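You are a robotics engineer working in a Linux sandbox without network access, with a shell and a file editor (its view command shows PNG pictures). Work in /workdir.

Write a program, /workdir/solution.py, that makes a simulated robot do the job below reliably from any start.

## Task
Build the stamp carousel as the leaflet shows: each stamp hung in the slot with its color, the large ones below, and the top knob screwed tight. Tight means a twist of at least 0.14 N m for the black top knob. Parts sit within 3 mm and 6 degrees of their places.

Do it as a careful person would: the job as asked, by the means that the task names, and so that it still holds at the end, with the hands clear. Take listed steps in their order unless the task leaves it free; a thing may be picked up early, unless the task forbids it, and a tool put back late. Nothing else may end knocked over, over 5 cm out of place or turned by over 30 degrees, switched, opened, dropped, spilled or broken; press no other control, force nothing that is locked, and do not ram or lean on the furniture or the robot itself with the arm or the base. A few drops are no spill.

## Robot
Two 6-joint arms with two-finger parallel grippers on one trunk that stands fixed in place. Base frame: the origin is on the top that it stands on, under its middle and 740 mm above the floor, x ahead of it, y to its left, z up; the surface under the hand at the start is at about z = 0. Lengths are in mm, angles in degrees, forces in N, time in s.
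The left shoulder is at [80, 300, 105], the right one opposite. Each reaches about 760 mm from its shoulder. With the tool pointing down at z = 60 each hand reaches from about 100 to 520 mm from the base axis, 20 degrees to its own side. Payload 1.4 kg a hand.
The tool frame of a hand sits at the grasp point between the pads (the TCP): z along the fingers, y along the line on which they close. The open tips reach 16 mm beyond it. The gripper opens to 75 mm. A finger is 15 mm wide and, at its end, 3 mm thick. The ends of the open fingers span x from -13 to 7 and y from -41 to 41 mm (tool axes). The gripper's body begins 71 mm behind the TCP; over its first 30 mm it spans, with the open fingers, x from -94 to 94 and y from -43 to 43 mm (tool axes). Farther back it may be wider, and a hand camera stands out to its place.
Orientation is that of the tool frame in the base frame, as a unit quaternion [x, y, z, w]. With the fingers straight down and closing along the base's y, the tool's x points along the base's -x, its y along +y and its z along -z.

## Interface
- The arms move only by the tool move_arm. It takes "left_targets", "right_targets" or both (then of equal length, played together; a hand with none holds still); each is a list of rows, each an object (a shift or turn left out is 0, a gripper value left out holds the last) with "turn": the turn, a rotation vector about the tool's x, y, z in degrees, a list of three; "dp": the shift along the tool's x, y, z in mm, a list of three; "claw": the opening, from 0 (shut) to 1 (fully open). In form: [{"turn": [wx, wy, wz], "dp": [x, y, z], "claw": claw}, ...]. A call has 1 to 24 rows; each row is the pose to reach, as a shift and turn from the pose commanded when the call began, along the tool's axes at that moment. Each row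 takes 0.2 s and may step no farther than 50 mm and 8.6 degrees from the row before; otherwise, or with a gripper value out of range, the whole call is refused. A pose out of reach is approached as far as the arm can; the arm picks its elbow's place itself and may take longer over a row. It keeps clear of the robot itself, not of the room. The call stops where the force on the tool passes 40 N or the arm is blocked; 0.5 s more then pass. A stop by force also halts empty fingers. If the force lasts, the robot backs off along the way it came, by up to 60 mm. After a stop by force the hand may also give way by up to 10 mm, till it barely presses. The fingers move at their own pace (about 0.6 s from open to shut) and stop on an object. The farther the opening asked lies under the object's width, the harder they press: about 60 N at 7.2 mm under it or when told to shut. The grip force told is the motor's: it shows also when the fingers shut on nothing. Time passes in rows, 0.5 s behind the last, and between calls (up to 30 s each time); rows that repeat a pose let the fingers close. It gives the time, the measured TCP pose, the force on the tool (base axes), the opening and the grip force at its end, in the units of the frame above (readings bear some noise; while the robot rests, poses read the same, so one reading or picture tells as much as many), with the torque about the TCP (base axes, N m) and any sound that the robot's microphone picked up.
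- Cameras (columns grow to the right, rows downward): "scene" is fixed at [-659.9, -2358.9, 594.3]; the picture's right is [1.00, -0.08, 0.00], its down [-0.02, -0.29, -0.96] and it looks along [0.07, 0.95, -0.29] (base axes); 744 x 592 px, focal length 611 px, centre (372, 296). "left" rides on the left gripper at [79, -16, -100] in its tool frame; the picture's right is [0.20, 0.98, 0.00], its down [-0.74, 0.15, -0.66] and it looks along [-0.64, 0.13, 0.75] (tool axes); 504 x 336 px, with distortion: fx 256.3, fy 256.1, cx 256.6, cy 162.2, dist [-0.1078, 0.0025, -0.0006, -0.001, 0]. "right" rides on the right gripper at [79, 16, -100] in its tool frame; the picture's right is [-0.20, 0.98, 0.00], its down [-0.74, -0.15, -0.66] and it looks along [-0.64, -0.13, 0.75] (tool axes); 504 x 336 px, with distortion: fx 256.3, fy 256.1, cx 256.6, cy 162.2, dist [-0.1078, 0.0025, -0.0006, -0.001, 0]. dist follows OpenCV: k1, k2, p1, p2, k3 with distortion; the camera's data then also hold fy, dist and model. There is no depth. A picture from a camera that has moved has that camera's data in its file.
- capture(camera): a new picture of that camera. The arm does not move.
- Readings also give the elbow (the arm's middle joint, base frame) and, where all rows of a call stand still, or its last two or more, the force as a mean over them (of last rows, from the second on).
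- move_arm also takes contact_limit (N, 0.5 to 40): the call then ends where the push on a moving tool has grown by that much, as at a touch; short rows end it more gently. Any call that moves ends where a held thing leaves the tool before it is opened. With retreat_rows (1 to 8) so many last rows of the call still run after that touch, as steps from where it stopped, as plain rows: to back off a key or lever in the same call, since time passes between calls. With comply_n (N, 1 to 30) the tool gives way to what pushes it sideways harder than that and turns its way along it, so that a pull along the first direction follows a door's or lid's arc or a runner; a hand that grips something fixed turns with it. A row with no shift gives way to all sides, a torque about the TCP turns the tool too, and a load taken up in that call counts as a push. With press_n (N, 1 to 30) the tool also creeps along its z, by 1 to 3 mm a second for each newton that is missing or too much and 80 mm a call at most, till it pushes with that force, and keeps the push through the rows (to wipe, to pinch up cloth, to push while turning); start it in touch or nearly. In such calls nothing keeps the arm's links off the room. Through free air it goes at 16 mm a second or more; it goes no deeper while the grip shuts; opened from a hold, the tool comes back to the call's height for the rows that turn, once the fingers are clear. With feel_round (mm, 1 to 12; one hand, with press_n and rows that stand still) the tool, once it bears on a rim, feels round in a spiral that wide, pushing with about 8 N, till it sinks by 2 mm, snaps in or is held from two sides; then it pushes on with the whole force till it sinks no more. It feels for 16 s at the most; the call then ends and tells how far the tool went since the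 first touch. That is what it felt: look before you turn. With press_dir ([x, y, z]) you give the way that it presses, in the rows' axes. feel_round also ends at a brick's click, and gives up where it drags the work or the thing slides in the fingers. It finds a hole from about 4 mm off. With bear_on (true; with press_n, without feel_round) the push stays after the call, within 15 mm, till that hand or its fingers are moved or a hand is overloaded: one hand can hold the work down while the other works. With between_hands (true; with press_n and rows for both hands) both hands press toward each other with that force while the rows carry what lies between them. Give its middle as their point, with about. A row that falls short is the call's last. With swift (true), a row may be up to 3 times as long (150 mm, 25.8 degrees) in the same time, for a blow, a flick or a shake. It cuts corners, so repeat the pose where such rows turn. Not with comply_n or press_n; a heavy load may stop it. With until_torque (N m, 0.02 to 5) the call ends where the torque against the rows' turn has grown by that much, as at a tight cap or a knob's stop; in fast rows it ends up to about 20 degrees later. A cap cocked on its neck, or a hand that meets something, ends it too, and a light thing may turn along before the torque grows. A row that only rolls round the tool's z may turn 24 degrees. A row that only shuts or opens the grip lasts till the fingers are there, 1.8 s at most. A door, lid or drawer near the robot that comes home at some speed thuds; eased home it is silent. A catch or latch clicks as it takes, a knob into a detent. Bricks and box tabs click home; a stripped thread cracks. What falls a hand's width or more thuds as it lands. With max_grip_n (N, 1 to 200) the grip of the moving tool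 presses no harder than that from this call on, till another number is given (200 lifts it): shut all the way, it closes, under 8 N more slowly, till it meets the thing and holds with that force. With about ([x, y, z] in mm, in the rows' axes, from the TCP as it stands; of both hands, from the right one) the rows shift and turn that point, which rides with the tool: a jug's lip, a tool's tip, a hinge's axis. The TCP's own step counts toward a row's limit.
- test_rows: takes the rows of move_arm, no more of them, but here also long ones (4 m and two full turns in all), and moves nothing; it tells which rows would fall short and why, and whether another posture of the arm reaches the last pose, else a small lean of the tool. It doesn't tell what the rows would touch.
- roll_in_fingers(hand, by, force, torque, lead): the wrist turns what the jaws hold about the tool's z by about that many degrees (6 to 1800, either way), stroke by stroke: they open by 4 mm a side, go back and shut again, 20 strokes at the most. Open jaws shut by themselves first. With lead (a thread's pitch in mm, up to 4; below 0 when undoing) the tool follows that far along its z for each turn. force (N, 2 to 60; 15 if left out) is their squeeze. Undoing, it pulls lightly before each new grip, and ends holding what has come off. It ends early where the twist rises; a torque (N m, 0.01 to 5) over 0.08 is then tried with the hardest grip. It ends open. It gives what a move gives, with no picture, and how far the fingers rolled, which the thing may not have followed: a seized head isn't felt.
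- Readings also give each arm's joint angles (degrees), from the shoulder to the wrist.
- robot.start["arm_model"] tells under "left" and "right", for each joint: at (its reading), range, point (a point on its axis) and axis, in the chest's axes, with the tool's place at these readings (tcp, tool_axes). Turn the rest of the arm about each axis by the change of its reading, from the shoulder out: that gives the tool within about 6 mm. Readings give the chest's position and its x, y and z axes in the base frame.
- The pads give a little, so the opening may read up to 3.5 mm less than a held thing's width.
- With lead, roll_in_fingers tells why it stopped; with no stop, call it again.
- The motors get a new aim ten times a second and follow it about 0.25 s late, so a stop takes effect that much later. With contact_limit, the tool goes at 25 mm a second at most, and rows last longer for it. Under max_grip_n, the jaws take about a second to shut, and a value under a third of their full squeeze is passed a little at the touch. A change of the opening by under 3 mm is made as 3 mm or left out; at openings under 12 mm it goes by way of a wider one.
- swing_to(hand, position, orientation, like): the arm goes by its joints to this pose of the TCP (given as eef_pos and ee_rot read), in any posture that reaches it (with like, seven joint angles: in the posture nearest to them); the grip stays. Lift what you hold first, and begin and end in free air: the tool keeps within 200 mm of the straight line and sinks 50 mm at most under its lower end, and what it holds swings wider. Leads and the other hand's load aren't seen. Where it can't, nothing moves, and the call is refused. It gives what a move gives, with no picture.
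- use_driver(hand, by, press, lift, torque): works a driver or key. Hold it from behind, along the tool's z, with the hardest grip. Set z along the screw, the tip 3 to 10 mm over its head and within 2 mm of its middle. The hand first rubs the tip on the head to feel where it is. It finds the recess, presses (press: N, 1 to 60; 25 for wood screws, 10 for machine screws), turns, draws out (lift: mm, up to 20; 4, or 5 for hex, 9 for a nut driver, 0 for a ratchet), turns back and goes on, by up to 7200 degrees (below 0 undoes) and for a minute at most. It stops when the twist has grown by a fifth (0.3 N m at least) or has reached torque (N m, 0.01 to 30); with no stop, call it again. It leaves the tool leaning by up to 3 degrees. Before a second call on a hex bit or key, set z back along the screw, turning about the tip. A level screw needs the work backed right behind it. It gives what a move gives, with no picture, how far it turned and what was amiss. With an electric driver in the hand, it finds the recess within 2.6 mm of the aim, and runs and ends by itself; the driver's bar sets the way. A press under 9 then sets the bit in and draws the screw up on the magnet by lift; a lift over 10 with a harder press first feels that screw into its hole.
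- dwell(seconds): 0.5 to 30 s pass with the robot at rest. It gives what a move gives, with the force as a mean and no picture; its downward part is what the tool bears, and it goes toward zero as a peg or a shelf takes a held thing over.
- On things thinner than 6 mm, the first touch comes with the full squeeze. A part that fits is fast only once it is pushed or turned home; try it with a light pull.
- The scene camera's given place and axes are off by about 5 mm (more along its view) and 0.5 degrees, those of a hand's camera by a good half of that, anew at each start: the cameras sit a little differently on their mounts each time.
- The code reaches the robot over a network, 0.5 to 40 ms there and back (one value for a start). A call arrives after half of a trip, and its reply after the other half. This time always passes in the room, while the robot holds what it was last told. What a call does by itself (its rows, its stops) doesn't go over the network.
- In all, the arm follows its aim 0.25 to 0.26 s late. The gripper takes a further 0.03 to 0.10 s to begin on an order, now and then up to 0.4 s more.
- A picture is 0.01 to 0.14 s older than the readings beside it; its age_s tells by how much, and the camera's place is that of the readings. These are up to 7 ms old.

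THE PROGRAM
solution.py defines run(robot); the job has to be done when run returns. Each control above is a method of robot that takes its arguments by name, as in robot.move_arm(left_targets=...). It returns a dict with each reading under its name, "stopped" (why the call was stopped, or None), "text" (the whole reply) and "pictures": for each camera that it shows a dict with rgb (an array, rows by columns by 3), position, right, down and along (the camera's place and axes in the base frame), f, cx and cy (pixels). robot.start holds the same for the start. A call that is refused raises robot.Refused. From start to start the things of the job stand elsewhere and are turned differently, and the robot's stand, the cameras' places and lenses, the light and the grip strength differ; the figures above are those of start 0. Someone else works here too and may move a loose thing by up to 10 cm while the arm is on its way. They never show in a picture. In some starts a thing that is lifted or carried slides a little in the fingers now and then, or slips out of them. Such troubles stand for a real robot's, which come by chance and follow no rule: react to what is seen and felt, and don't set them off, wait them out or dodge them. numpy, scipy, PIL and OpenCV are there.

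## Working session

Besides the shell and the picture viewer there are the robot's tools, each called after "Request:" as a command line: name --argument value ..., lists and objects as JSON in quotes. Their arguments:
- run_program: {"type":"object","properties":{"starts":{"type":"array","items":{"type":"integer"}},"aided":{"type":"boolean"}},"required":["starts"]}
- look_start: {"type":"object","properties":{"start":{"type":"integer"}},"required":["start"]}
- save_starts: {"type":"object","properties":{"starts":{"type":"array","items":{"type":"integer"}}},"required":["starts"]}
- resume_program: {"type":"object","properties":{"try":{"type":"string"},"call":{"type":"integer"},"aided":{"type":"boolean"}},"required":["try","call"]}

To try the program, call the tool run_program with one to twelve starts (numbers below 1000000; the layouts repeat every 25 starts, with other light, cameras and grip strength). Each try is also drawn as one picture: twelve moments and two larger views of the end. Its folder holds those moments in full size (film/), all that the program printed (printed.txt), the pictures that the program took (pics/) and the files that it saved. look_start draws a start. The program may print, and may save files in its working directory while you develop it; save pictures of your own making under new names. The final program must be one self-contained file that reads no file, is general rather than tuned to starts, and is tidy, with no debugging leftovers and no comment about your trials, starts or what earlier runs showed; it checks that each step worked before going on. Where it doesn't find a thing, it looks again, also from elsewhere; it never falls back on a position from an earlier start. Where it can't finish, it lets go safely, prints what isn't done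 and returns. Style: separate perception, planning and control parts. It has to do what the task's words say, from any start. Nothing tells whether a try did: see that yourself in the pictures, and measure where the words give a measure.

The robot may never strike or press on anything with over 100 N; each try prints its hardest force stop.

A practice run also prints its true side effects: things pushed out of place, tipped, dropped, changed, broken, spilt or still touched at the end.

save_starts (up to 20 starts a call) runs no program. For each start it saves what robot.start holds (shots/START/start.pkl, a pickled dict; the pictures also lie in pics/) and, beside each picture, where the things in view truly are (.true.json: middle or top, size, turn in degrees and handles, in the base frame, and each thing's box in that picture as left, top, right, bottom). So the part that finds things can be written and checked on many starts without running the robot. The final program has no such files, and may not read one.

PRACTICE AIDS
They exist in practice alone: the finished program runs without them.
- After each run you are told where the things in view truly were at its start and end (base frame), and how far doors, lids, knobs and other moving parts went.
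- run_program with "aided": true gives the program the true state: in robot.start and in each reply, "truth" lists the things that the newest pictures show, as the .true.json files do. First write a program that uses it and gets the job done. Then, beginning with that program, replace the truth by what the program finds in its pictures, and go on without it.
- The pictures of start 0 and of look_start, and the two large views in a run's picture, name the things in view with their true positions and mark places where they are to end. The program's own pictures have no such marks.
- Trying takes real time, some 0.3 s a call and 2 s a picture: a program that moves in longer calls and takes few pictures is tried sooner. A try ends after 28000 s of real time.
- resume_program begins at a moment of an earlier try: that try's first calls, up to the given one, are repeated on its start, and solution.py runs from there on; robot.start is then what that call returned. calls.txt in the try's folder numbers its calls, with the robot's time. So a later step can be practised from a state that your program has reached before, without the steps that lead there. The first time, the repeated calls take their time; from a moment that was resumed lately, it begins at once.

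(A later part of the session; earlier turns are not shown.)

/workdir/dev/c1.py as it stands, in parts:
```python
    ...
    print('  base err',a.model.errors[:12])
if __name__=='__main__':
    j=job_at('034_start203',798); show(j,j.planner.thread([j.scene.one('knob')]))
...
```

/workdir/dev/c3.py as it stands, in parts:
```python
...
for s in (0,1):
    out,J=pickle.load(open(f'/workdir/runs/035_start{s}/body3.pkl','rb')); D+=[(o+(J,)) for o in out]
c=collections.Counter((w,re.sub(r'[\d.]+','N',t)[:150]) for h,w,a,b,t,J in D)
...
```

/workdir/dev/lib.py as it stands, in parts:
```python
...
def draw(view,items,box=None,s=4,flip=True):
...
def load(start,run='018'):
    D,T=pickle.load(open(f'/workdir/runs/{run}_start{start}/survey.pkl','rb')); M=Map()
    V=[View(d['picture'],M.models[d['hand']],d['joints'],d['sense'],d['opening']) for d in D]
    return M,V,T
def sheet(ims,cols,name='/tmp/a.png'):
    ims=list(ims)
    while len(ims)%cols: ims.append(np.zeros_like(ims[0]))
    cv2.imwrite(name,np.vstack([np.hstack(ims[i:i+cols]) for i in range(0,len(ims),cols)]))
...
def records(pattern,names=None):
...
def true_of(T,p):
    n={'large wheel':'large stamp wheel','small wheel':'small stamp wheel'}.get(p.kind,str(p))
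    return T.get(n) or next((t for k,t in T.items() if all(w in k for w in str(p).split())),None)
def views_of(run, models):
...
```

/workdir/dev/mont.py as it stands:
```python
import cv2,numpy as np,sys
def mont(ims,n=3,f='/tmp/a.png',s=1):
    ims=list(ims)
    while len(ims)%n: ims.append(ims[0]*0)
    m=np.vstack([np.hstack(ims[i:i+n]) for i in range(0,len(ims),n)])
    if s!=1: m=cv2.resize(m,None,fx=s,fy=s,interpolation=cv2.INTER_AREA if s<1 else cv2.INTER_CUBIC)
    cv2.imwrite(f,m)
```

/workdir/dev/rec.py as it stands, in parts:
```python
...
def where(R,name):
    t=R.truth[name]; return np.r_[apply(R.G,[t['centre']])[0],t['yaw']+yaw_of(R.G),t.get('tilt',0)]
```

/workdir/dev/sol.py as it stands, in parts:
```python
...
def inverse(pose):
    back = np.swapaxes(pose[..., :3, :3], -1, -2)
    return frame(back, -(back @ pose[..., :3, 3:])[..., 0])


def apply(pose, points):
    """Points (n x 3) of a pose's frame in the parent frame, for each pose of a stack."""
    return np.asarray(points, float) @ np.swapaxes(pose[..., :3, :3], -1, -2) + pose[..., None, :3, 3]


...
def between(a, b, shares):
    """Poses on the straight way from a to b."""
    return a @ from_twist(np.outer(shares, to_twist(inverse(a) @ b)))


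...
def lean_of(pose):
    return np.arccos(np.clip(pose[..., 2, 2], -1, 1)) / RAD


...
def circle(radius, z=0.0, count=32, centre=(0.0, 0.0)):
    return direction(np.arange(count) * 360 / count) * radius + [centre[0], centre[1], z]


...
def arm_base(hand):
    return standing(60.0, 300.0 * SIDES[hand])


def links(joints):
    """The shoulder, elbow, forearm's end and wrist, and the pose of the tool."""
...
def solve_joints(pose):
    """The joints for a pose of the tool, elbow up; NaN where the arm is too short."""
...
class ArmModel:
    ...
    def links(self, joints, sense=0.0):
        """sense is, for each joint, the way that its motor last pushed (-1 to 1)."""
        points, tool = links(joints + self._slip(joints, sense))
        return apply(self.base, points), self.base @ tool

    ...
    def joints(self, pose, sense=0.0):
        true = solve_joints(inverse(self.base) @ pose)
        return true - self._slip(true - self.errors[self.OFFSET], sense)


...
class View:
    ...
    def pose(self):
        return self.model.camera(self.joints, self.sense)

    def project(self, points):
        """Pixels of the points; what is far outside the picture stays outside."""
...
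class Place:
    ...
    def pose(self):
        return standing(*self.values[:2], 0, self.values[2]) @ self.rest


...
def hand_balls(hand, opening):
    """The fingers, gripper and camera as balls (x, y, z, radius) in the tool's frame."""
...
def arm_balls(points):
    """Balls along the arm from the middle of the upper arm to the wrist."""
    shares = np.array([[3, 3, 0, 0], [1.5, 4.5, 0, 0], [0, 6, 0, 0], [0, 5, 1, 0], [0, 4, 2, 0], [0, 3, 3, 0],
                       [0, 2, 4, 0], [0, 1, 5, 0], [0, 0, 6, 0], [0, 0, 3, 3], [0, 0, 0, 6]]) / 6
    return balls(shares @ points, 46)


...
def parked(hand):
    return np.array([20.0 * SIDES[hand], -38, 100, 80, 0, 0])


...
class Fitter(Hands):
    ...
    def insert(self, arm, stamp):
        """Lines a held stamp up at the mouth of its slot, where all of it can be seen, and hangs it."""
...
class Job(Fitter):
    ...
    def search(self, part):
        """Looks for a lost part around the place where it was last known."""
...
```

```bash
cd /workdir/dev; cat > c4.py <<'E'
from lib import *
import re, collections
from scipy.optimize import least_squares
D=[]
for s in (0,1):
    out,J=pickle.load(open(f'/workdir/runs/035_start{s}/body3.pkl','rb'))
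    for h,w,a,b,t in out:
        if t.startswith('every'): D.append((h,w,b,0,'')); continue
        m=re.search(r'fall short: row 8 \(row 8: the arm would meet (.*?); short by ([\d.]+)',t)
        if m and float(m[2])<125: D.append((h,w,between(a,b,[1-float(m[2])/130])[0],1,m[1]))
print(collections.Counter((w,k) for h,w,t,s,k in D))
def sph(hand): return np.array([(-56, 0, -59, 67), (82, -18.5 * SIDES[hand], -120, 19), (-4.5, 52, -61, 20), (-4.5, -52, -61, 20),(1, 41, -5, 13.5), (1, -41, -5, 13.5)])
def cap(C,R,a,b,r):
    a,b=np.asarray(a,float),np.asarray(b,float)
    share=np.clip(np.sum((C-a)*(b-a),-1)/np.sum((b-a)**2,-1),0,1)
    return np.linalg.norm(C-a-share[...,None]*(b-a),axis=-1)-R-r
def prep(where):
    d=[x for x in D if x[1]==where]; C=[];R=[]
    for h,w,t,s,k in d:
        q=solve_joints(inverse(arm_base(h))@t); P=apply(arm_base(h),links(q)[0]); S=sph(h)
        c=np.vstack([apply(t,S[:,:3]),P[3],P[2],P[1]*.25+P[2]*.75,P[1]*.5+P[2]*.5,P[1]*.75+P[2]*.25]); C.append(c*[1,SIDES[h],1]); R.append(np.r_[S[:,3],46,46,40,40,40])
    return np.array(C),np.array(R),np.array([x[3] for x in d]),np.array([x[4] for x in d])
if __name__=='__main__':
    C,R,S,K=prep('other'); P=apply(arm_base('right'),links(parked('right'))[0])
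    M=np.array([cap(C,R,[62,-371,46],[62,-229,46],37.5),cap(C,R,P[0],P[1],46),cap(C,R,P[1],P[2],40),cap(C,R,[-20,0,0],[-60,0,500],45)])
    m=M.min((0,2)); w=M.min(2).argmin(0); k=M.min(0).argmin(1)
    for kind in set(K):
        for j in range(4):
            s=(K==kind)&(w==j)
            if s.any(): print(repr(kind),j,s.sum(),np.bincount(k[s],minlength=11),np.percentile(m[s],[0,5,25,50,75,95,100]))
    C,R,S,K=prep('mast')
    def model(p): return np.array([cap(C,R,[p[0],0,0],[p[0],0,p[1]],p[2]),cap(C,R,[p[3],0,0],[p[4],0,500],p[5])])
    best=None
    for seed in range(10):
        rng=np.random.default_rng(seed); p0=np.array([-10,50,60,-20,-100,45.])
        r=least_squares(lambda p:np.r_[np.where(S>0,(m:=model(p).min((0,2))),np.minimum(m,0)),.02*(p-p0)],p0+rng.normal(0,15,6),loss='soft_l1',f_scale=2)
        if best is None or r.cost<best.cost: best=r
    print(best.x,best.cost); M=model(best.x); m=M.min((0,2)); w=M.min(2).argmin(0); k=M.min(0).argmin(1)
    for kind in set(K):
        for j in range(2):
            s=(K==kind)&(w==j)
            if s.any(): print(repr(kind),j,s.sum(),np.bincount(k[s],minlength=11),np.percentile(m[s],[0,5,25,50,75,95,100]))
E
python3 c4.py
```

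```text
Counter({('mast', ''): 559, ('other', ''): 303, ('mast', "the robot's body"): 293, ('other', "the robot's body"): 142, ('other', 'the other arm'): 80, ('mast', 'the other arm'): 1})
np.str_("the robot's body") 0 102 [36 11  4  6 22 23  0  0  0  0  0] [-44.66 -37.29 -28.83 -21.27  -6.13   8.05  15.6 ]
np.str_("the robot's body") 1 19 [13  2  2  2  0  0  0  0  0  0  0] [-31.32 -29.48 -16.13 -10.02   2.39   9.4   11.17]
np.str_("the robot's body") 3 21 [ 0 13  0  1  0  0  7  0  0  0  0] [-40.12 -39.62  -5.24   7.5   12.51  20.33  29.65]
np.str_('') 0 135 [58  6 13  7 30 21  0  0  0  0  0] [-43.64 -28.55 -12.73   3.03  17.74  45.42  62.82]
np.str_('') 1 139 [105   7   5   9   8   5   0   0   0   0   0] [-42.65 -27.18  -8.92   9.72  33.22  53.79 103.21]
np.str_('') 2 5 [5 0 0 0 0 0 0 0 0 0 0] [-14.87 -13.48  -7.9   39.58  40.47  64.08  69.98]
np.str_('') 3 24 [0 5 1 0 0 0 0 3 9 6 0] [-11.65  -9.51   9.98  20.44  35.58  62.81  75.1 ]
np.str_('the other arm') 0 22 [8 2 4 5 2 1 0 0 0 0 0] [-35.33 -31.57 -23.28 -20.07  -6.71   3.25  37.08]
np.str_('the other arm') 1 53 [38  4  5  6  0  0  0  0  0  0  0] [-46.16 -36.27 -31.67 -24.95 -19.2   -3.57   0.31]
np.str_('the other arm') 3 5 [0 0 0 0 0 0 0 0 0 5 0] [-34.19 -33.9  -32.73 -28.55 -22.59 -11.74  -9.03]
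[   4.64   19.06   30.42    2.97 -118.18   20.16] 7074.3121985844455
np.str_('') 0 227 [31  0  8 12 89 87  0  0  0  0  0] [-16.08  -3.92  14.11  35.9   56.34  80.23 112.4 ]
np.str_('') 1 332 [104  95  45  48  12  15   7   0   4   2   0] [-21.94  -6.46   6.55  23.16  47.59  81.76 113.55]
np.str_('the other arm') 1 1 [0 1 0 0 0 0 0 0 0 0 0] [0.66 0.66 0.66 0.66 0.66 0.66 0.66]
np.str_("the robot's body") 0 109 [43 30  1  1 20 14  0  0  0  0  0] [-19.95 -13.09  -7.26   2.47  14.53  27.83  36.98]
np.str_("the robot's body") 1 184 [41 89 14 20  1  1  8  4  3  0  3] [-21.17 -14.25  -6.75   3.38  14.52  26.88 122.78]
```

```bash
cd /workdir/dev; cat b1.py | head -24; echo ----; grep -l body2 *.py; head -22 b3.py
```

```text
import pickle, re, collections
from sol import *
D = pickle.load(open('body.pkl','rb'))
c = collections.Counter(); rec = []
for hand, hover, tool, claw, text in D:
    m = re.search(r'row ([\d, ]+) \(row (\d+): ([^;]*); short by ([\d.]+) mm and ([\d.]+)', text)
    key = (m.group(2), m.group(3)) if m else text[:30]
    c[key] += 1
    if not m and 'every' in text: rec.append((hand, tool, claw, 0))
    elif m and m.group(2) == '8' and 'body' in m.group(3):
        s = float(m.group(4)); rec.append((hand, between(tool, hover, [s / 110])[0], claw, s))
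print(c)
pickle.dump(rec, open('body2.pkl','wb'))
rows = []
for hand, tool, claw, s in rec:
    q = solve_joints(tool)[None]; sp = hand_balls(hand, claw * 75)
    points, tools = links(q); cen = apply(tools, sp[:, :3])[0]
    r = []
    for start, end, radius in ((np.zeros(3), SHOULDER * UP, 61), (points[0, 0], points[0, 1], 19)):
        share = np.clip((cen - start) @ (end - start) / np.sum((end - start) ** 2), 0, 1)
        d = np.linalg.norm(cen - start - share[:, None] * (end - start), axis=-1) - sp[:, 3] - radius
        r += [d.min(), d.argmin()]
    rows.append([s, min(r[0], r[2]), *r, claw])
rows = np.array(rows)
----
b1.py
b2.py
b4.py
exec(open('b2.py').read().split('def parts')[0])
def parts(p):
    u = cap(P[:, None, 0], P[:, None, 1], p[0])
    b = boxd([p[1], 0, 0], [p[2], p[3], p[4]], p[5])
    a = cap([0, 0, 0], [0, 0, p[6]], p[7])
    return np.array([u, b, a])
def res(p):
    m = parts(p).min(0); return np.where(S > 0, m, np.minimum(m, 0))
for p0 in ([33, 10, 50, 110, 50, 15, 105, 45], [33, 0, 36, 100, 30, 30, 105, 55]):
    r = least_squares(res, p0, loss='soft_l1', f_scale=4); print(r.x, r.cost)
m = parts(r.x); w = m.argmin(0); m = m.min(0)
for k in range(3): print(k, (w[S > 0] == k).sum(), np.percentile(m[(S > 0) & (w == k)], [0, 5, 25, 50, 75, 95, 100]) if (w[S > 0] == k).any() else '')
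print('free', np.percentile(m[S == 0], [0, 5, 25, 50]))
p = r.x; d = abs(C - [p[1], 0, 0]) - p[2:5]; dd = np.linalg.norm(np.maximum(d, 0), axis=-1) + np.minimum(d.max(-1), 0) - R - p[5]
k = dd.argmin(1); loc = SP[np.arange(len(k)), k]
grp = np.where(k < 36, 0, np.where(k < 45, 1, np.where(k < 48, 2, np.where(k == 48, 3, np.where(loc[:, 2] < -25, 4, 5)))))
for g, n in enumerate(('rail', 'body', 'bracket', 'cam', 'fingerbase', 'tips')):
    s = (S > 0) & (w == 1) & (grp == g)
    if s.any(): print(n, s.sum(), np.percentile(m[s], [0, 10, 50, 90, 100]))
for i in np.argsort(-m * (S > 0))[:10]: print(rec[i][0], f'{S[i]:.0f} room {m[i]:.0f} {w[i]}', T[i, :3, 3], Q[i], loc[i])
```

```bash
cd /workdir/dev; cat > c5.py <<'E'
from c4 import *
def prep(where):
    d=[x for x in D if x[1]==where]; C=[];R=[]
    for h,w,t,s,k in d:
        q=solve_joints(inverse(arm_base(h))@t); P=apply(arm_base(h),links(q)[0]); S=hand_balls(h,43); A=arm_balls(P)
        c=np.vstack([apply(t,S[:,:3]),A[:,:3]]); C.append(c*[1,SIDES[h],1]); R.append(np.r_[S[:,3],A[:,3]-8])
    return np.array(C),np.array(R),np.array([x[3] for x in d]),np.array([x[4] for x in d]),S,d
def boxd(C,R,c,h):
    d=abs(C-c)-h; return np.linalg.norm(np.maximum(d,0),axis=-1)+np.minimum(d.max(-1),0)-R
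def grp(k,S): 
    return np.where(k>=len(S),6,np.where(k < 36, 0, np.where(k < 45, 1, np.where(k < 48, 2, np.where(k == 48, 3, np.where(S[np.minimum(k,len(S)-1), 2] < -25, 4, 5))))))
names=('rail', 'body', 'bracket', 'cam', 'fingerbase', 'tips','arm')
def report(M,K,SP):
    m=M.min((0,2)); w=M.min(2).argmin(0); k=grp(M.min(0).argmin(1),SP)
    for kind in sorted(set(K)):
        for j in range(len(M)):
          for g in (range(7) if kind else [None]):
            s=(K==kind)&(w==j)&((k==g) if kind else True)
            if s.sum()>1: print(str(kind)[-8:],j,names[g] if kind else '',s.sum(),np.percentile(m[s],[0,10,50,90,100]).round())
C,R,S,K,SP,d=prep('other'); P=apply(arm_base('right'),links(parked('right'))[0])
report(np.array([boxd(C,R,[60,-300,10],[36,100,10]),cap(C,R,[60,-300,0],[60,-300,70],36),cap(C,R,P[0],P[1],33),cap(C,R,[0,0,0],[-120,0,500],22)]),K,SP)
print()
C,R,S,K,SP,d=prep('mast')
def model(p): return np.array([cap(C,R,[p[0],0,0],[p[0],0,p[1]],p[2]),cap(C,R,[p[3],0,0],[p[4],0,500],p[5])])
p0=np.array([0,30,50,0,-120,30.])
r=least_squares(lambda p:np.r_[np.where(S>0,(m:=model(p).min((0,2))),np.minimum(m,0)),.02*(p-p0)],p0,loss='soft_l1',f_scale=2); print(r.x,r.cost)
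report(model(r.x),K,SP)
E
python3 c5.py
```

```text
Counter({('mast', ''): 559, ('other', ''): 303, ('mast', "the robot's body"): 293, ('other', "the robot's body"): 142, ('other', 'the other arm'): 80, ('mast', 'the other arm'): 1})
 0  151 [-8.  9. 32. 60. 89.]
 2  140 [  1.  15.  43.  83. 123.]
 3  11 [19. 22. 47. 66. 71.]
ther arm 0 cam 6 [-26. -15.   2.   5.   6.]
ther arm 0 fingerbase 2 [14. 15. 21. 27. 28.]
ther arm 0 tips 21 [-4.  4. 13. 26. 27.]
ther arm 2 rail 30 [-8.  0.  7. 25. 32.]
ther arm 2 cam 6 [-10.  -9.  -3.  23.  46.]
ther arm 2 fingerbase 10 [ 1.  2.  8. 10. 12.]
ther arm 2 tips 2 [-4. -2.  7. 16. 18.]
ther arm 3 arm 2 [18. 19. 21. 22. 23.]
t's body 0 cam 16 [-20. -11.   3.  21.  28.]
t's body 0 fingerbase 6 [ 3.  5. 10. 13. 15.]
t's body 0 tips 86 [-10.  -1.  11.  29.  35.]
t's body 2 rail 10 [11. 11. 15. 25. 28.]
t's body 2 cam 3 [-0.  1.  6. 21. 25.]
t's body 3 cam 21 [-9. -4. 15. 21. 31.]

[  -1.9    38.86   39.24   46.6  -159.25    9.67] 3860.2669668314447
 0  163 [-5.  2. 28. 71. 88.]
 1  396 [ -9.   6.  33.  82. 132.]
t's body 0 rail 15 [-3. -2.  5. 16. 33.]
t's body 0 body 7 [-12.  -0.  13.  19.  22.]
t's body 0 cam 38 [-20. -11.   1.   7.  25.]
t's body 0 fingerbase 17 [-6. -4. -1.  4.  6.]
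t's body 0 tips 20 [-10.  -2.  -1.  12.  37.]
t's body 1 rail 61 [-9. -2.  8. 20. 42.]
t's body 1 body 9 [-7. -1.  7. 11. 13.]
t's body 1 bracket 8 [-5. -0.  5. 14. 16.]
t's body 1 cam 82 [-22.  -7.  -2.   3.  90.]
t's body 1 fingerbase 10 [-5. -5. -2.  3.  7.]
t's body 1 tips 16 [-8. -5. -0.  9. 13.]
t's body 1 arm 9 [  0.   5.  12. 127. 131.]
```

```bash
cd /workdir/dev; cat > c6.py <<'E'
from lib import *
run='/workdir/runs/034_start203'
j=pickle.load(open(run+'/st/798.pkl','rb'))
V={v.index:v for v in views_of(run,j.scene.map.models)}
def line(im,v,pts,s,col):
    p=apply(inverse(v.pose),pts); 
    for q in v.project(p[p[:,2]>30])*s:
        if abs(q).max()<3000: cv2.circle(im,tuple(q.astype(int)),1,col,-1)
ims=[]
mid=(j.arms['left'].model.base[:3,3]+j.arms['right'].model.base[:3,3])/2; print(mid)
for i in (110,154,144,78,25,12):
    v=V[i]; s=1.8; im=draw(v,[],s=s,flip=False)
    for a in j.arms.values():
        for z in (0,):
            c=box((-36,36),(-100,100),[z])[[0,1,3,2,0]]
            line(im,v,apply(a.model.base,np.concatenate([np.linspace(p,q,15) for p,q in zip(c,c[1:])]))*[1,1,0],s,(0,255,255))
    for z in (0,40): line(im,v,circle(55,z,40,(mid[0]-60,mid[1])),s,(0,255,0))
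    line(im,v,np.linspace([mid[0]-60,mid[1],0],[mid[0]-180,mid[1],500],30),s,(255,0,255))
    ims.append(im)
sheet(ims,2)
E
python3 c6.py
```

```text
[59.99 -0.   -3.91]
```

View /tmp/a.png

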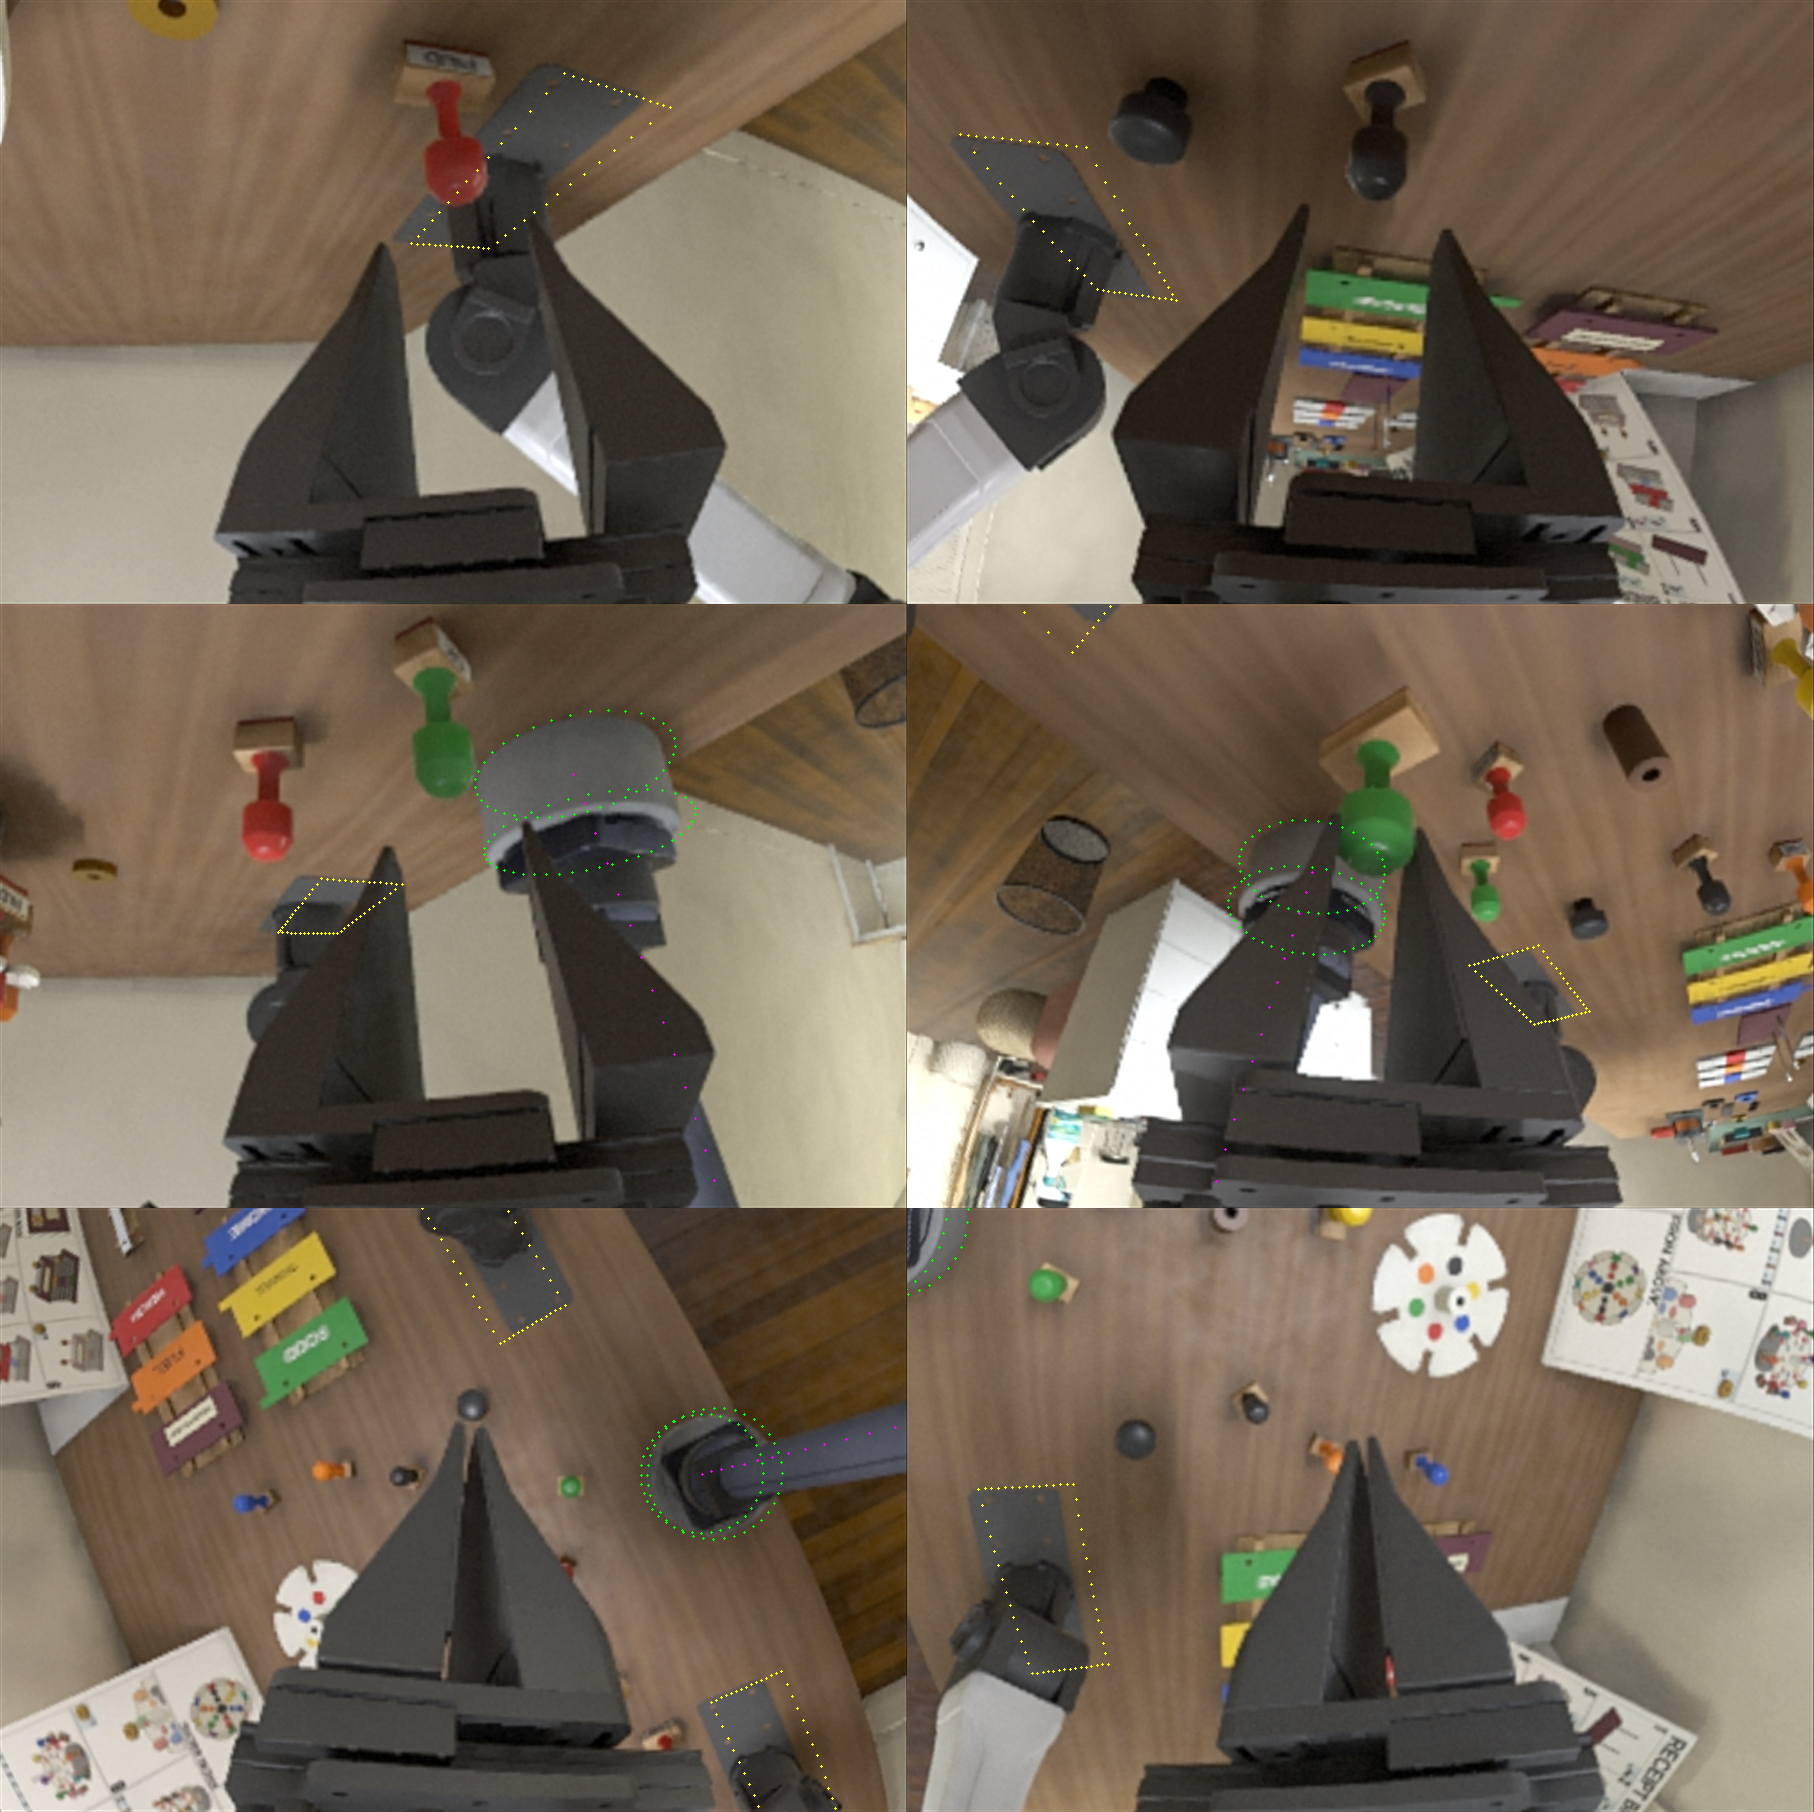

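```bash
cd /workdir; sed -n 1,48p runs/034_start203/trace.txt | cut -c1-190 | grep -v "round\|discover\|SURVEY"; for s in 203 204 205 207; do echo $s; grep -A3 "TAKE" runs/034_start$s/trace.txt | grep -E "TAKE|held" | awk '/TAKE/{h=substr($5,1,1); p=$6; next} {gsub(/\[ */,"[ "); n=split($0,a,"["); split(a[3],b," "); printf "%s%s:%s/%s ", h, substr(p,1,2), b[4], b[5]}' | cut -c1-420; echo; done; cat src/e_map.py
```

```text
[85 p29 164s]   close look [ 315.  -170.4   30. ]
[88 p30 180s]   close look [ 315.  -170.4   30. ]
[91 p31 183s]   close look [195.  324.7  30. ]
[94 p32 192s]   close look [195.  324.7  30. ]
[97 p33 193s] TAKE left long sleeve cost 1.0 tilt 60 way 0 ang 0.0 [469.7 138.3   0. ]
[104 p34 210s]   seen sup 0.99 n 111 x1 [-0.2 -1.4  0.1  0.   0.   0.2] label 0.0
[106 p34 215s]   width 20.1
[108 p35 217s]   held True sup 0.98 n 105 x1 [ 0.5  0.4 -0.1 -0.2 -0.  -0.5] label 0.0 
[108 p35 217s] POST left long sleeve cost 0.2 tilt 60 way 0 ang 0.0 [ 0.  0. 18.]
[110 p36 222s]   held True sup 0.99 n 106 x1 [-0.1  0.1 -0.   0.   0.1 -1.5] label 0.0 
[114 p37 229s]   held True sup 1.00 n 104 x1 [-0.7  0.8  0.1  0.2 -0.1  0.7] label 0.0 
[118 p38 237s]   held True sup 0.98 n 104 x1 [ 0.2 -0.2  0.  -0.4 -0.5  0.3] label 0.0 
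[122 p39 244s]   held True sup 0.99 n 104 x1 [ 0.1  0.  -0.  -0.1 -0.2  0.7] label 0.0 
[126 p40 252s]   held True sup 0.97 n 104 x1 [ 0.  -0.   0.   0.  -0.2  0.8] label 0.0 
[128 p40 256s]   tapped in [ -2.5  -0.5 198.7]
[131 p40 261s]   caught True [ -2.4   0.2 199.7]
[134 p41 267s]   held True sup 0.92 n 104 x1 [-2.2  3.   0.4  3.2  2.6 -2.4] label 0.0 
[135 p41 269s]   TROUBLE the long sleeve sticks on the post
[135 p41 269s] POST left long sleeve cost 0.3 tilt 63 way 0 ang 0.0 [ 0.  0. 18.]
[137 p42 273s]   held True sup 0.99 n 104 x1 [ 1.  -1.5 -0.1 -1.4 -0.8  0.5] label 0.0 
[139 p42 277s]   tapped in [ -1.7   0.6 199. ]
[142 p42 281s]   caught True [ -1.3   0.2 198.4]
[145 p43 287s]   held True sup 0.99 n 104 x1 [-2.   2.4  0.3  2.1  1.6  0.1] label 0.0 
[146 p43 289s]   TROUBLE the long sleeve sticks on the post
[146 p43 289s] POST left long sleeve cost 1.5 tilt 64 way 0 ang 0.0 [ 0.  0. 18.]
[148 p44 293s]   held True sup 1.00 n 104 x1 [-0.1  0.1 -0.   0.5  0.4  1.2] label 0.0 
[150 p44 298s]   tapped in [ -1.6   0.6 198.9]
[153 p44 303s]   caught True [ -2.4  -0.2 199.9]
[156 p45 309s]   held True sup 0.97 n 102 x1 [-3.4  4.3  0.6  4.4  3.5 -0. ] label 0.0 
[157 p45 311s]   TROUBLE the long sleeve sticks on the post
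[157 p45 311s] POST left long sleeve cost 2.3 tilt 70 way 0 ang 0.0 [ 0.   0.  31.6]
[159 p46 316s]   held True sup 0.88 n 104 x1 [ 2.6 -2.9 -0.  -3.  -2.5  2.7] label 0.0 
[161 p46 322s]   tapped in [ -0.9  -0.1 199.6]
[164 p46 326s]   caught True [  0.1   0.4 199.7]
[170 p47 342s]   held True sup 0.80 n 103 x7 [-0.6  0.3  0.1  0.7  0.8  0.6] label 0.0 
[170 p47 342s]   release at [ 0.6  1.2 31.6]
[172 p48 343s]   threaded True sup 0.89 n 132 x1 [ 0.5  1.  17.4]
[173 p48 346s] TAKE left large wheel cost 3.1 tilt 46 way 0 ang 0.0 [436.5 369.9   0. ]
[177 p49 355s]   seen sup 0.95 n 261 x1 [0.6 1.1 1.  0.  0.  0. ] label 0.0
[179 p49 359s]   width 23.2
[181 p50 361s]   held True sup 0.98 n 269 x1 [ 0.2  1.1 -0.4  0.2 -0.4 -0. ] label 0.0 
[181 p50 361s] POST left large wheel cost 3.0 tilt 46 way 0 ang 0.0 [ 0.   0.  96.9]
203
llo:-0.2/-0. lla:0.2/-0.4 lla:-0.9/-0.6 lla:-1.6/0.3 lla:0.4/0.3 lla:-0.1/-0.1 rla:0.4/0.4 lla:-1.9/-0.6 lsh:-0.3/-0.3 lsm:-0.2/-0.1 rsm:-1.1/0.6 rsm:-1./-1.4 lsm:1./-1.7 lsm:0.4/-0.8 rsm:-0.8/-1.3 lsm:-1./-0.5 lco:-5.5/-4.6 rkn:-0.2/-3.4 rkn:-1.1/-3.4 rkn:0.2/-2.2 rkn:-0.3/-3.2 rkn:0./-1.9 rkn:-0.8/-3.5 rkn:0.4/-1.3 rkn:-0.4/-4. rkn:-0.1/-3. rkn:-0.7/-2.5 rkn:-0.8/-3.2 rkn:-0.1/-2.9 rkn:-0.2/-2.7 rkn:0.2/-3. rkn:-0.

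204
llo:0.2/-0.4 lsh:-0.9/-0.1 lla:-0.1/-0.3 rla:1.1/-0.9 lla:0.8/-0.7 rla:-0.4/0.2 rla:0.1/-0.5 lla:-0.6/0. lla:-2.3/0.7 lla:-0.7/-0.4 rsh:-0./0.1 rsm:-0./0.1 rsm:2.3/-0.2 rsm:1.2/-0.6 rsm:1.1/-1.6 rsm:-1.8/1. rsm:0.1/1.4 rsm:1./-0.6 rco:0.7/0.1 rkn:0.7/-0.2 

205
rla:-0.4/0. lla:-0./-0.1 lla:0.2/-0.6 lla:-0.2/0.1 lla:-1./0.1 rla:-0.2/0.3 rla:0.1/-0.9 lla:-0.2/-0.5 lla:-1.8/-0.1 lla:0.2/-0.1 lsh:0.1/-0.4 rsm:-0.2/0. lsm:-1.5/-1.1 lsm:0.5/2. lsm:1.1/-1.2 lsm:-0.9/0. rsm:-1.9/-0.2 lsm:-1.1/0.3 rco:0.3/-0.3 rkn:0.4/-0.2 rkn:-1.5/-2.1 

207
llo:1.1/-0. lsm:-0./-0.1 lla:-0.5/-0.1 lla:0.1/-0.1 lla:-0.2/-0.1 lla:-1.1/0.4 lla:0.4/0.8 lla:-0.1/-0.7 lla:0.2/-0.7 lla:-0.5/0.2 lla:-1.5/0.5 lla:-0.9/0.3 lsh:1.4/-0.8 lsm:0./-0.2 lsm:0.7/0.7 lsm:-1.1/-0.5 lsm:0.1/-0.6 lsm:0.9/-0.9 lsm:0.7/0.4 lco:0.4/-0.4 lkn:-0.4/0.5 



# ======================================================================================
# Perception: one map of the table and the errors of both arms, from all that was seen
# ======================================================================================

class Place:
    """Where a part rested for a while: its x, y and yaw are refined as it is seen."""

    def __init__(self, pose, rest=np.eye(4)):
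        level = pose @ inverse(rest)
        self.values, self.rest = np.r_[level[:2, 3], yaw_of(level)], rest

    @property
    def pose(self):
        return standing(*self.values[:2], 0, self.values[2]) @ self.rest


class Attached:
    """Where a part is that rides on something else with a pose: a hand, the post or a wheel."""

    def __init__(self, base, offset):
        self.base, self.offset = base, offset

    @property
    def pose(self):
        return self.base.pose @ self.offset


class Sighting:
    """The fit of a part at a place in one picture."""

    FLOOR = np.diag(np.square([0.3, 0.3, 0.3, 0.12, 0.12, 0.12]))

    def __init__(self, view, fit, place):
        self.model, self.joints, self.sense = view.model, view.joints, view.sense
        self.back, self.pull, self.place, self.rest = inverse(fit.pose), fit.pull, place, place.rest
        spread = np.linalg.inv(0.25 * fit.information + 1e-4 * np.eye(6)) + self.FLOOR
        self.scale = np.linalg.inv(np.linalg.cholesky(spread))


class Map:
    def __init__(self):
        self.models = {hand: ArmModel(hand) for hand in SIDES}
        self.sightings = []

    def knows(self, model):
        """Whether this arm's camera has seen enough to tell how the arm truly stands."""
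        return len({tuple(sighting.joints) for sighting in self.sightings if sighting.model is model}) >= 3

    @staticmethod
    def _misses(model, sightings):
        """How far each sighting lies from the map, in units of its own uncertainty, and the
        slopes of that by the model's errors and by the place's values."""
        joints, senses, backs, pulls, scales, rests, values = map(np.array, zip(*[
            (one.joints, one.sense, one.back, one.pull, one.scale, one.rest, one.place.values) for one in sightings]))

        def misses(errors, values):
            cameras = ArmModel(model.hand, errors).camera(joints, senses)
            seen = inverse(cameras) @ standing(values[:, 0], values[:, 1], 0, values[:, 2]) @ rests
            return np.einsum("nij,nj->ni", scales, to_twist(backs @ seen) - pulls)

        now = misses(model.errors, values)
        nudged = [misses(model.errors + row[:-3], values + row[-3:]) for row in 0.001 * np.eye(len(model.errors) + 3)]
        return now, np.moveaxis(nudged - now, 0, -1) / 0.001

    def adjust(self, tolerances=(3,)):
        """Refines places and arm models; sightings far beyond the tolerance count for little."""
        places = list(dict.fromkeys(sighting.place for sighting in self.sightings))
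        count = len(ArmModel.USUAL)
        index = {place: 2 * count + 3 * number + np.arange(3) for number, place in enumerate(places)}
        firmness = np.r_[np.tile(ArmModel.SPREAD, 2) ** -2.0, np.full(3 * len(places), 1e-4)]
        for tolerance in tolerances:
            normal, moment = np.diag(firmness), np.zeros(len(firmness))
            for first, model in zip((0, count), self.models.values()):
                moment[first:first + count] = (ArmModel.USUAL - model.errors) / ArmModel.SPREAD ** 2
                own = [sighting for sighting in self.sightings if sighting.model is model]
                for sighting, miss, slope in zip(own, *self._misses(model, own)) if own else ():
                    used = np.r_[first:first + count, index[sighting.place]]
                    weight = 1 / (1 + miss @ miss / tolerance ** 2)
                    normal[np.ix_(used, used)] += weight * slope.T @ slope
                    moment[used] -= weight * slope.T @ miss
            step = np.linalg.solve(normal, moment)
            for first, model in zip((0, count), self.models.values()):
                model.revise(model.errors + step[first:first + count])
            for place in places:
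                place.values = place.values + step[index[place]]
```

```bash
cd /workdir/dev; cat > c7.py <<'E'
from lib import *
for r in records('034_start203',['measure_held']):
    p=r['part']
    if p.kind in STAMPS or r['index']>192: continue
    t=true_of(r['truth'],p); S=r['S']; a=p.place.base
    ft=r['truth'].get('long wooden sleeve')
    print(r['index'],p.kind,a.hand[0],'model',p.centre*[1,1,0]+p.pose[2,3]*UP-S.pose[:3,3],'lean %.1f'%lean_of(p.pose),'true',t and (t['centre'],t['tilt']),a.joints.round())
E
python3 c7.py; python3 -c "
import pickle,sys
sys.path.insert(0,'.')
from lib import *
for n in (97,798):
  j=pickle.load(open(f'/workdir/runs/034_start203/st/{n}.pkl','rb'))
  for a in j.arms.values(): print(a.hand,a.model.errors.reshape(5,6).round(2).tolist())
"
```

```text
35 long sleeve l model [131.45   5.6   77.57] lean 1.1 true ([466.0, 149.0, 111.0], 1) [-12.   3. 118.   6.  26.  21.]
36 long sleeve l model [ -0.2   -0.19 222.58] lean 0.3 true ([337.0, 139.0, 254.0], 0) [-29. -24. 107.  42.  -1.   4.]
37 long sleeve l model [  0.14  -0.86 217.26] lean 0.5 true ([337.0, 139.0, 249.0], 1) [-30. -24. 109.  40.  -3.   3.]
38 long sleeve l model [ -0.34   0.25 217.41] lean 0.4 true ([338.0, 140.0, 249.0], 0) [-29. -24. 109.  40.  -2.   4.]
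39 long sleeve l model [ -0.66  -0.27 217.19] lean 0.4 true ([338.0, 139.0, 249.0], 1) [-29. -24. 108.  41.  -2.   4.]
40 long sleeve l model [  2.55  -0.52 216.47] lean 0.1 true ([341.0, 139.0, 248.0], 2) [-28. -23. 107.  41.  -0.   4.]
41 long sleeve l model [ -0.16  -0.64 171.66] lean 2.7 true ([336.0, 140.0, 204.0], 3) [-28. -28. 123.  29.   0.   5.]
42 long sleeve l model [ -1.88  -0.48 219.87] lean 0.2 true ([335.0, 137.0, 252.0], 1) [-13. -20. 106.  44.  38.  27.]
43 long sleeve l model [ -0.77  -1.93 171.78] lean 3.2 true ([335.0, 139.0, 205.0], 3) [-13. -24. 120.  32.  38.  29.]
44 long sleeve l model [ -0.53   0.87 221.75] lean 0.3 true ([338.0, 140.0, 253.0], 2) [-29. -27. 112.  35.  -2.   3.]
45 long sleeve l model [  0.72  -1.42 174.04] lean 3.5 true ([336.0, 139.0, 207.0], 3) [-29. -33. 130.  20.  -1.   4.]
46 long sleeve l model [  0.09  -0.21 222.72] lean 0.4 true ([336.0, 137.0, 256.0], 3) [-4. -8. 97. 59. 65. 54.]
47 long sleeve l model [ 0.67  0.64 31.54] lean 0.4 true ([335.0, 140.0, 65.0], 1) [ -5.  -2. 132.  25.  63.  62.]
50 large wheel l model [ 93.85 238.97  71.87] lean 0.6 true ([423.0, 381.0, 86.0], 1) [ 12.  -3. 124.  20.   3.   8.]
51 large wheel l model [ -1.99   0.51 220.42] lean 0.3 true ([335.0, 140.0, 235.0], 1) [-36. -12.  96.  59. -19. -15.]
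52 large wheel l model [-1.97 -0.98 96.06] lean 0.1 true ([335.0, 140.0, 110.0], 0) [-36. -15. 127.  31. -20. -16.]
118 short sleeve l model [-118.26 -128.46   74.81] lean 0.3 true ([221.0, 9.0, 96.0], 0) [-58. -11. 124.  32.   1.   5.]
119 short sleeve l model [ -1.25  -0.89 219.24] lean 0.4 true ([335.0, 139.0, 243.0], 1) [-34.  -5.  84.  70. -16. -16.]
120 short sleeve l model [  0.79  -0.74 196.4 ] lean 5.4 true ([336.0, 140.0, 220.0], 2) [-34. -12.  98.  57. -16. -16.]
121 short sleeve l model [  1.36  -1.4  226.84] lean 1.0 true ([337.0, 137.0, 251.0], 1) [-17.  -2.  81.  75.  33.  46.]
122 short sleeve l model [ -1.57  -0.47 215.58] lean 0.3 true ([334.0, 139.0, 240.0], 3) [-18.  -2.  82.  75.  32.  47.]
123 short sleeve l model [ -1.52  -0.92 215.5 ] lean 0.2 true ([333.0, 139.0, 240.0], 4) [-18.  -2.  82.  75.  31.  46.]
124 short sleeve l model [ -0.03  -2.66 215.56] lean 0.2 true ([333.0, 139.0, 241.0], 2) [-17.  -2.  83.  74.  34.  47.]
125 short sleeve l model [ -2.27   1.6  215.87] lean 0.3 true ([334.0, 139.0, 239.0], 5) [-14.  -7.  91.  67.  39.  48.]
126 short sleeve l model [  2.21  -0.19 214.89] lean 0.2 true ([338.0, 138.0, 238.0], 4) [-14.  -4.  87.  71.  40.  53.]
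127 short sleeve l model [ -2.96  -0.07 214.78] lean 0.2 true ([332.0, 139.0, 239.0], 1) [-16.  -2.  84.  75.  36.  52.]
128 short sleeve l model [  0.08   0.27 112.82] lean 0.0 true ([335.0, 140.0, 137.0], 1) [-16.  -5. 109.  54.  37.  55.]
131 small wheel l model [  76.87 -165.83   74.15] lean 0.3 true ([416.0, -23.0, 89.0], 0) [-44.  31.  73.  50. -13. -17.]
132 small wheel l model [ -1.51   0.14 220.04] lean 0.4 true ([334.0, 140.0, 236.0], 0) [-25.   0.  79.  76.  13.  25.]
133 small wheel l model [ -0.68  -0.04 157.4 ] lean 0.3 true ([335.0, 140.0, 173.0], 0) [-25.  -4.  98.  61.  13.  25.]
178 collar l model [-101.07   76.07   72.79] lean 0.3 true None [ -8. -35. 141.  52.  30.  49.]
179 collar l model [  0.04   1.09 220.52] lean 0.1 true None [-24.  -1.  81.  74.  13.  26.]
180 collar l model [ -0.85   0.42 214.8 ] lean 0.1 true None [-23.  -9.  94.  63.  17.  26.]
181 collar l model [  0.65  -1.02 215.43] lean 0.1 true None [-23.  -9.  93.  63.  16.  26.]
182 collar l model [ -0.47   1.21 188.15] lean 0.2 true None [-23. -11. 102.  57.  15.  26.]
186 knob r model [-181.86 -288.58   72.96] lean 0.1 true None [ 88. -27. 134.  72.  43.  92.]
187 knob r model [ -80.91 -189.48   75.14] lean 0.3 true None [ 53. -19. 133.  20.  -0.   2.]
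190 knob r model [ -78.97 -188.57   74.07] lean 0.5 true None [ 53. -22. 137.  15.   1.   2.]
191 knob r model [ -80.36 -189.28   73.88] lean 0.5 true None [ 52. -19. 134.  19.  -1.   1.]
left [[-11.32, 2.79, -1.29, 0.12, -0.56, -0.0], [-1.42, 0.36, -0.82, -4.78, 0.28, -4.99], [0.0, 0.02, 0.04, 0.42, 1.31, 0.0], [-0.05, -0.14, -0.03, 0.01, -0.06, -0.02], [-1.89, 2.5, 1.8, -0.45, 0.33, 0.29]]
right [[11.31, -2.78, -4.59, -0.13, -1.46, -0.0], [-0.67, 0.93, -0.22, 2.71, 1.4, 1.95], [0.0, 0.02, 0.04, 0.45, 0.9, 0.0], [-0.2, -0.09, -0.06, -0.05, -0.16, -0.15], [1.07, -1.75, -0.83, -0.69, 0.23, 0.16]]
left [[-9.99, 2.14, -3.34, 0.0, -0.9, -0.0], [-1.13, 0.31, -0.62, -4.49, 0.44, -4.82], [0.0, 0.05, 0.06, -0.26, 1.12, 0.0], [-0.07, 0.02, 0.03, 0.01, -0.03, -0.01], [-1.56, 3.9, 1.63, -0.39, 0.3, 0.24]]
right [[9.97, -2.14, -4.48, -0.01, -1.48, -0.0], [-0.71, 0.99, 0.12, 2.46, 1.44, 1.93], [0.0, 0.03, 0.02, 0.51, 0.75, 0.0], [-0.19, -0.03, -0.02, -0.05, -0.15, -0.15], [1.34, -1.3, -1.11, -0.7, 0.21, 0.12]]
```

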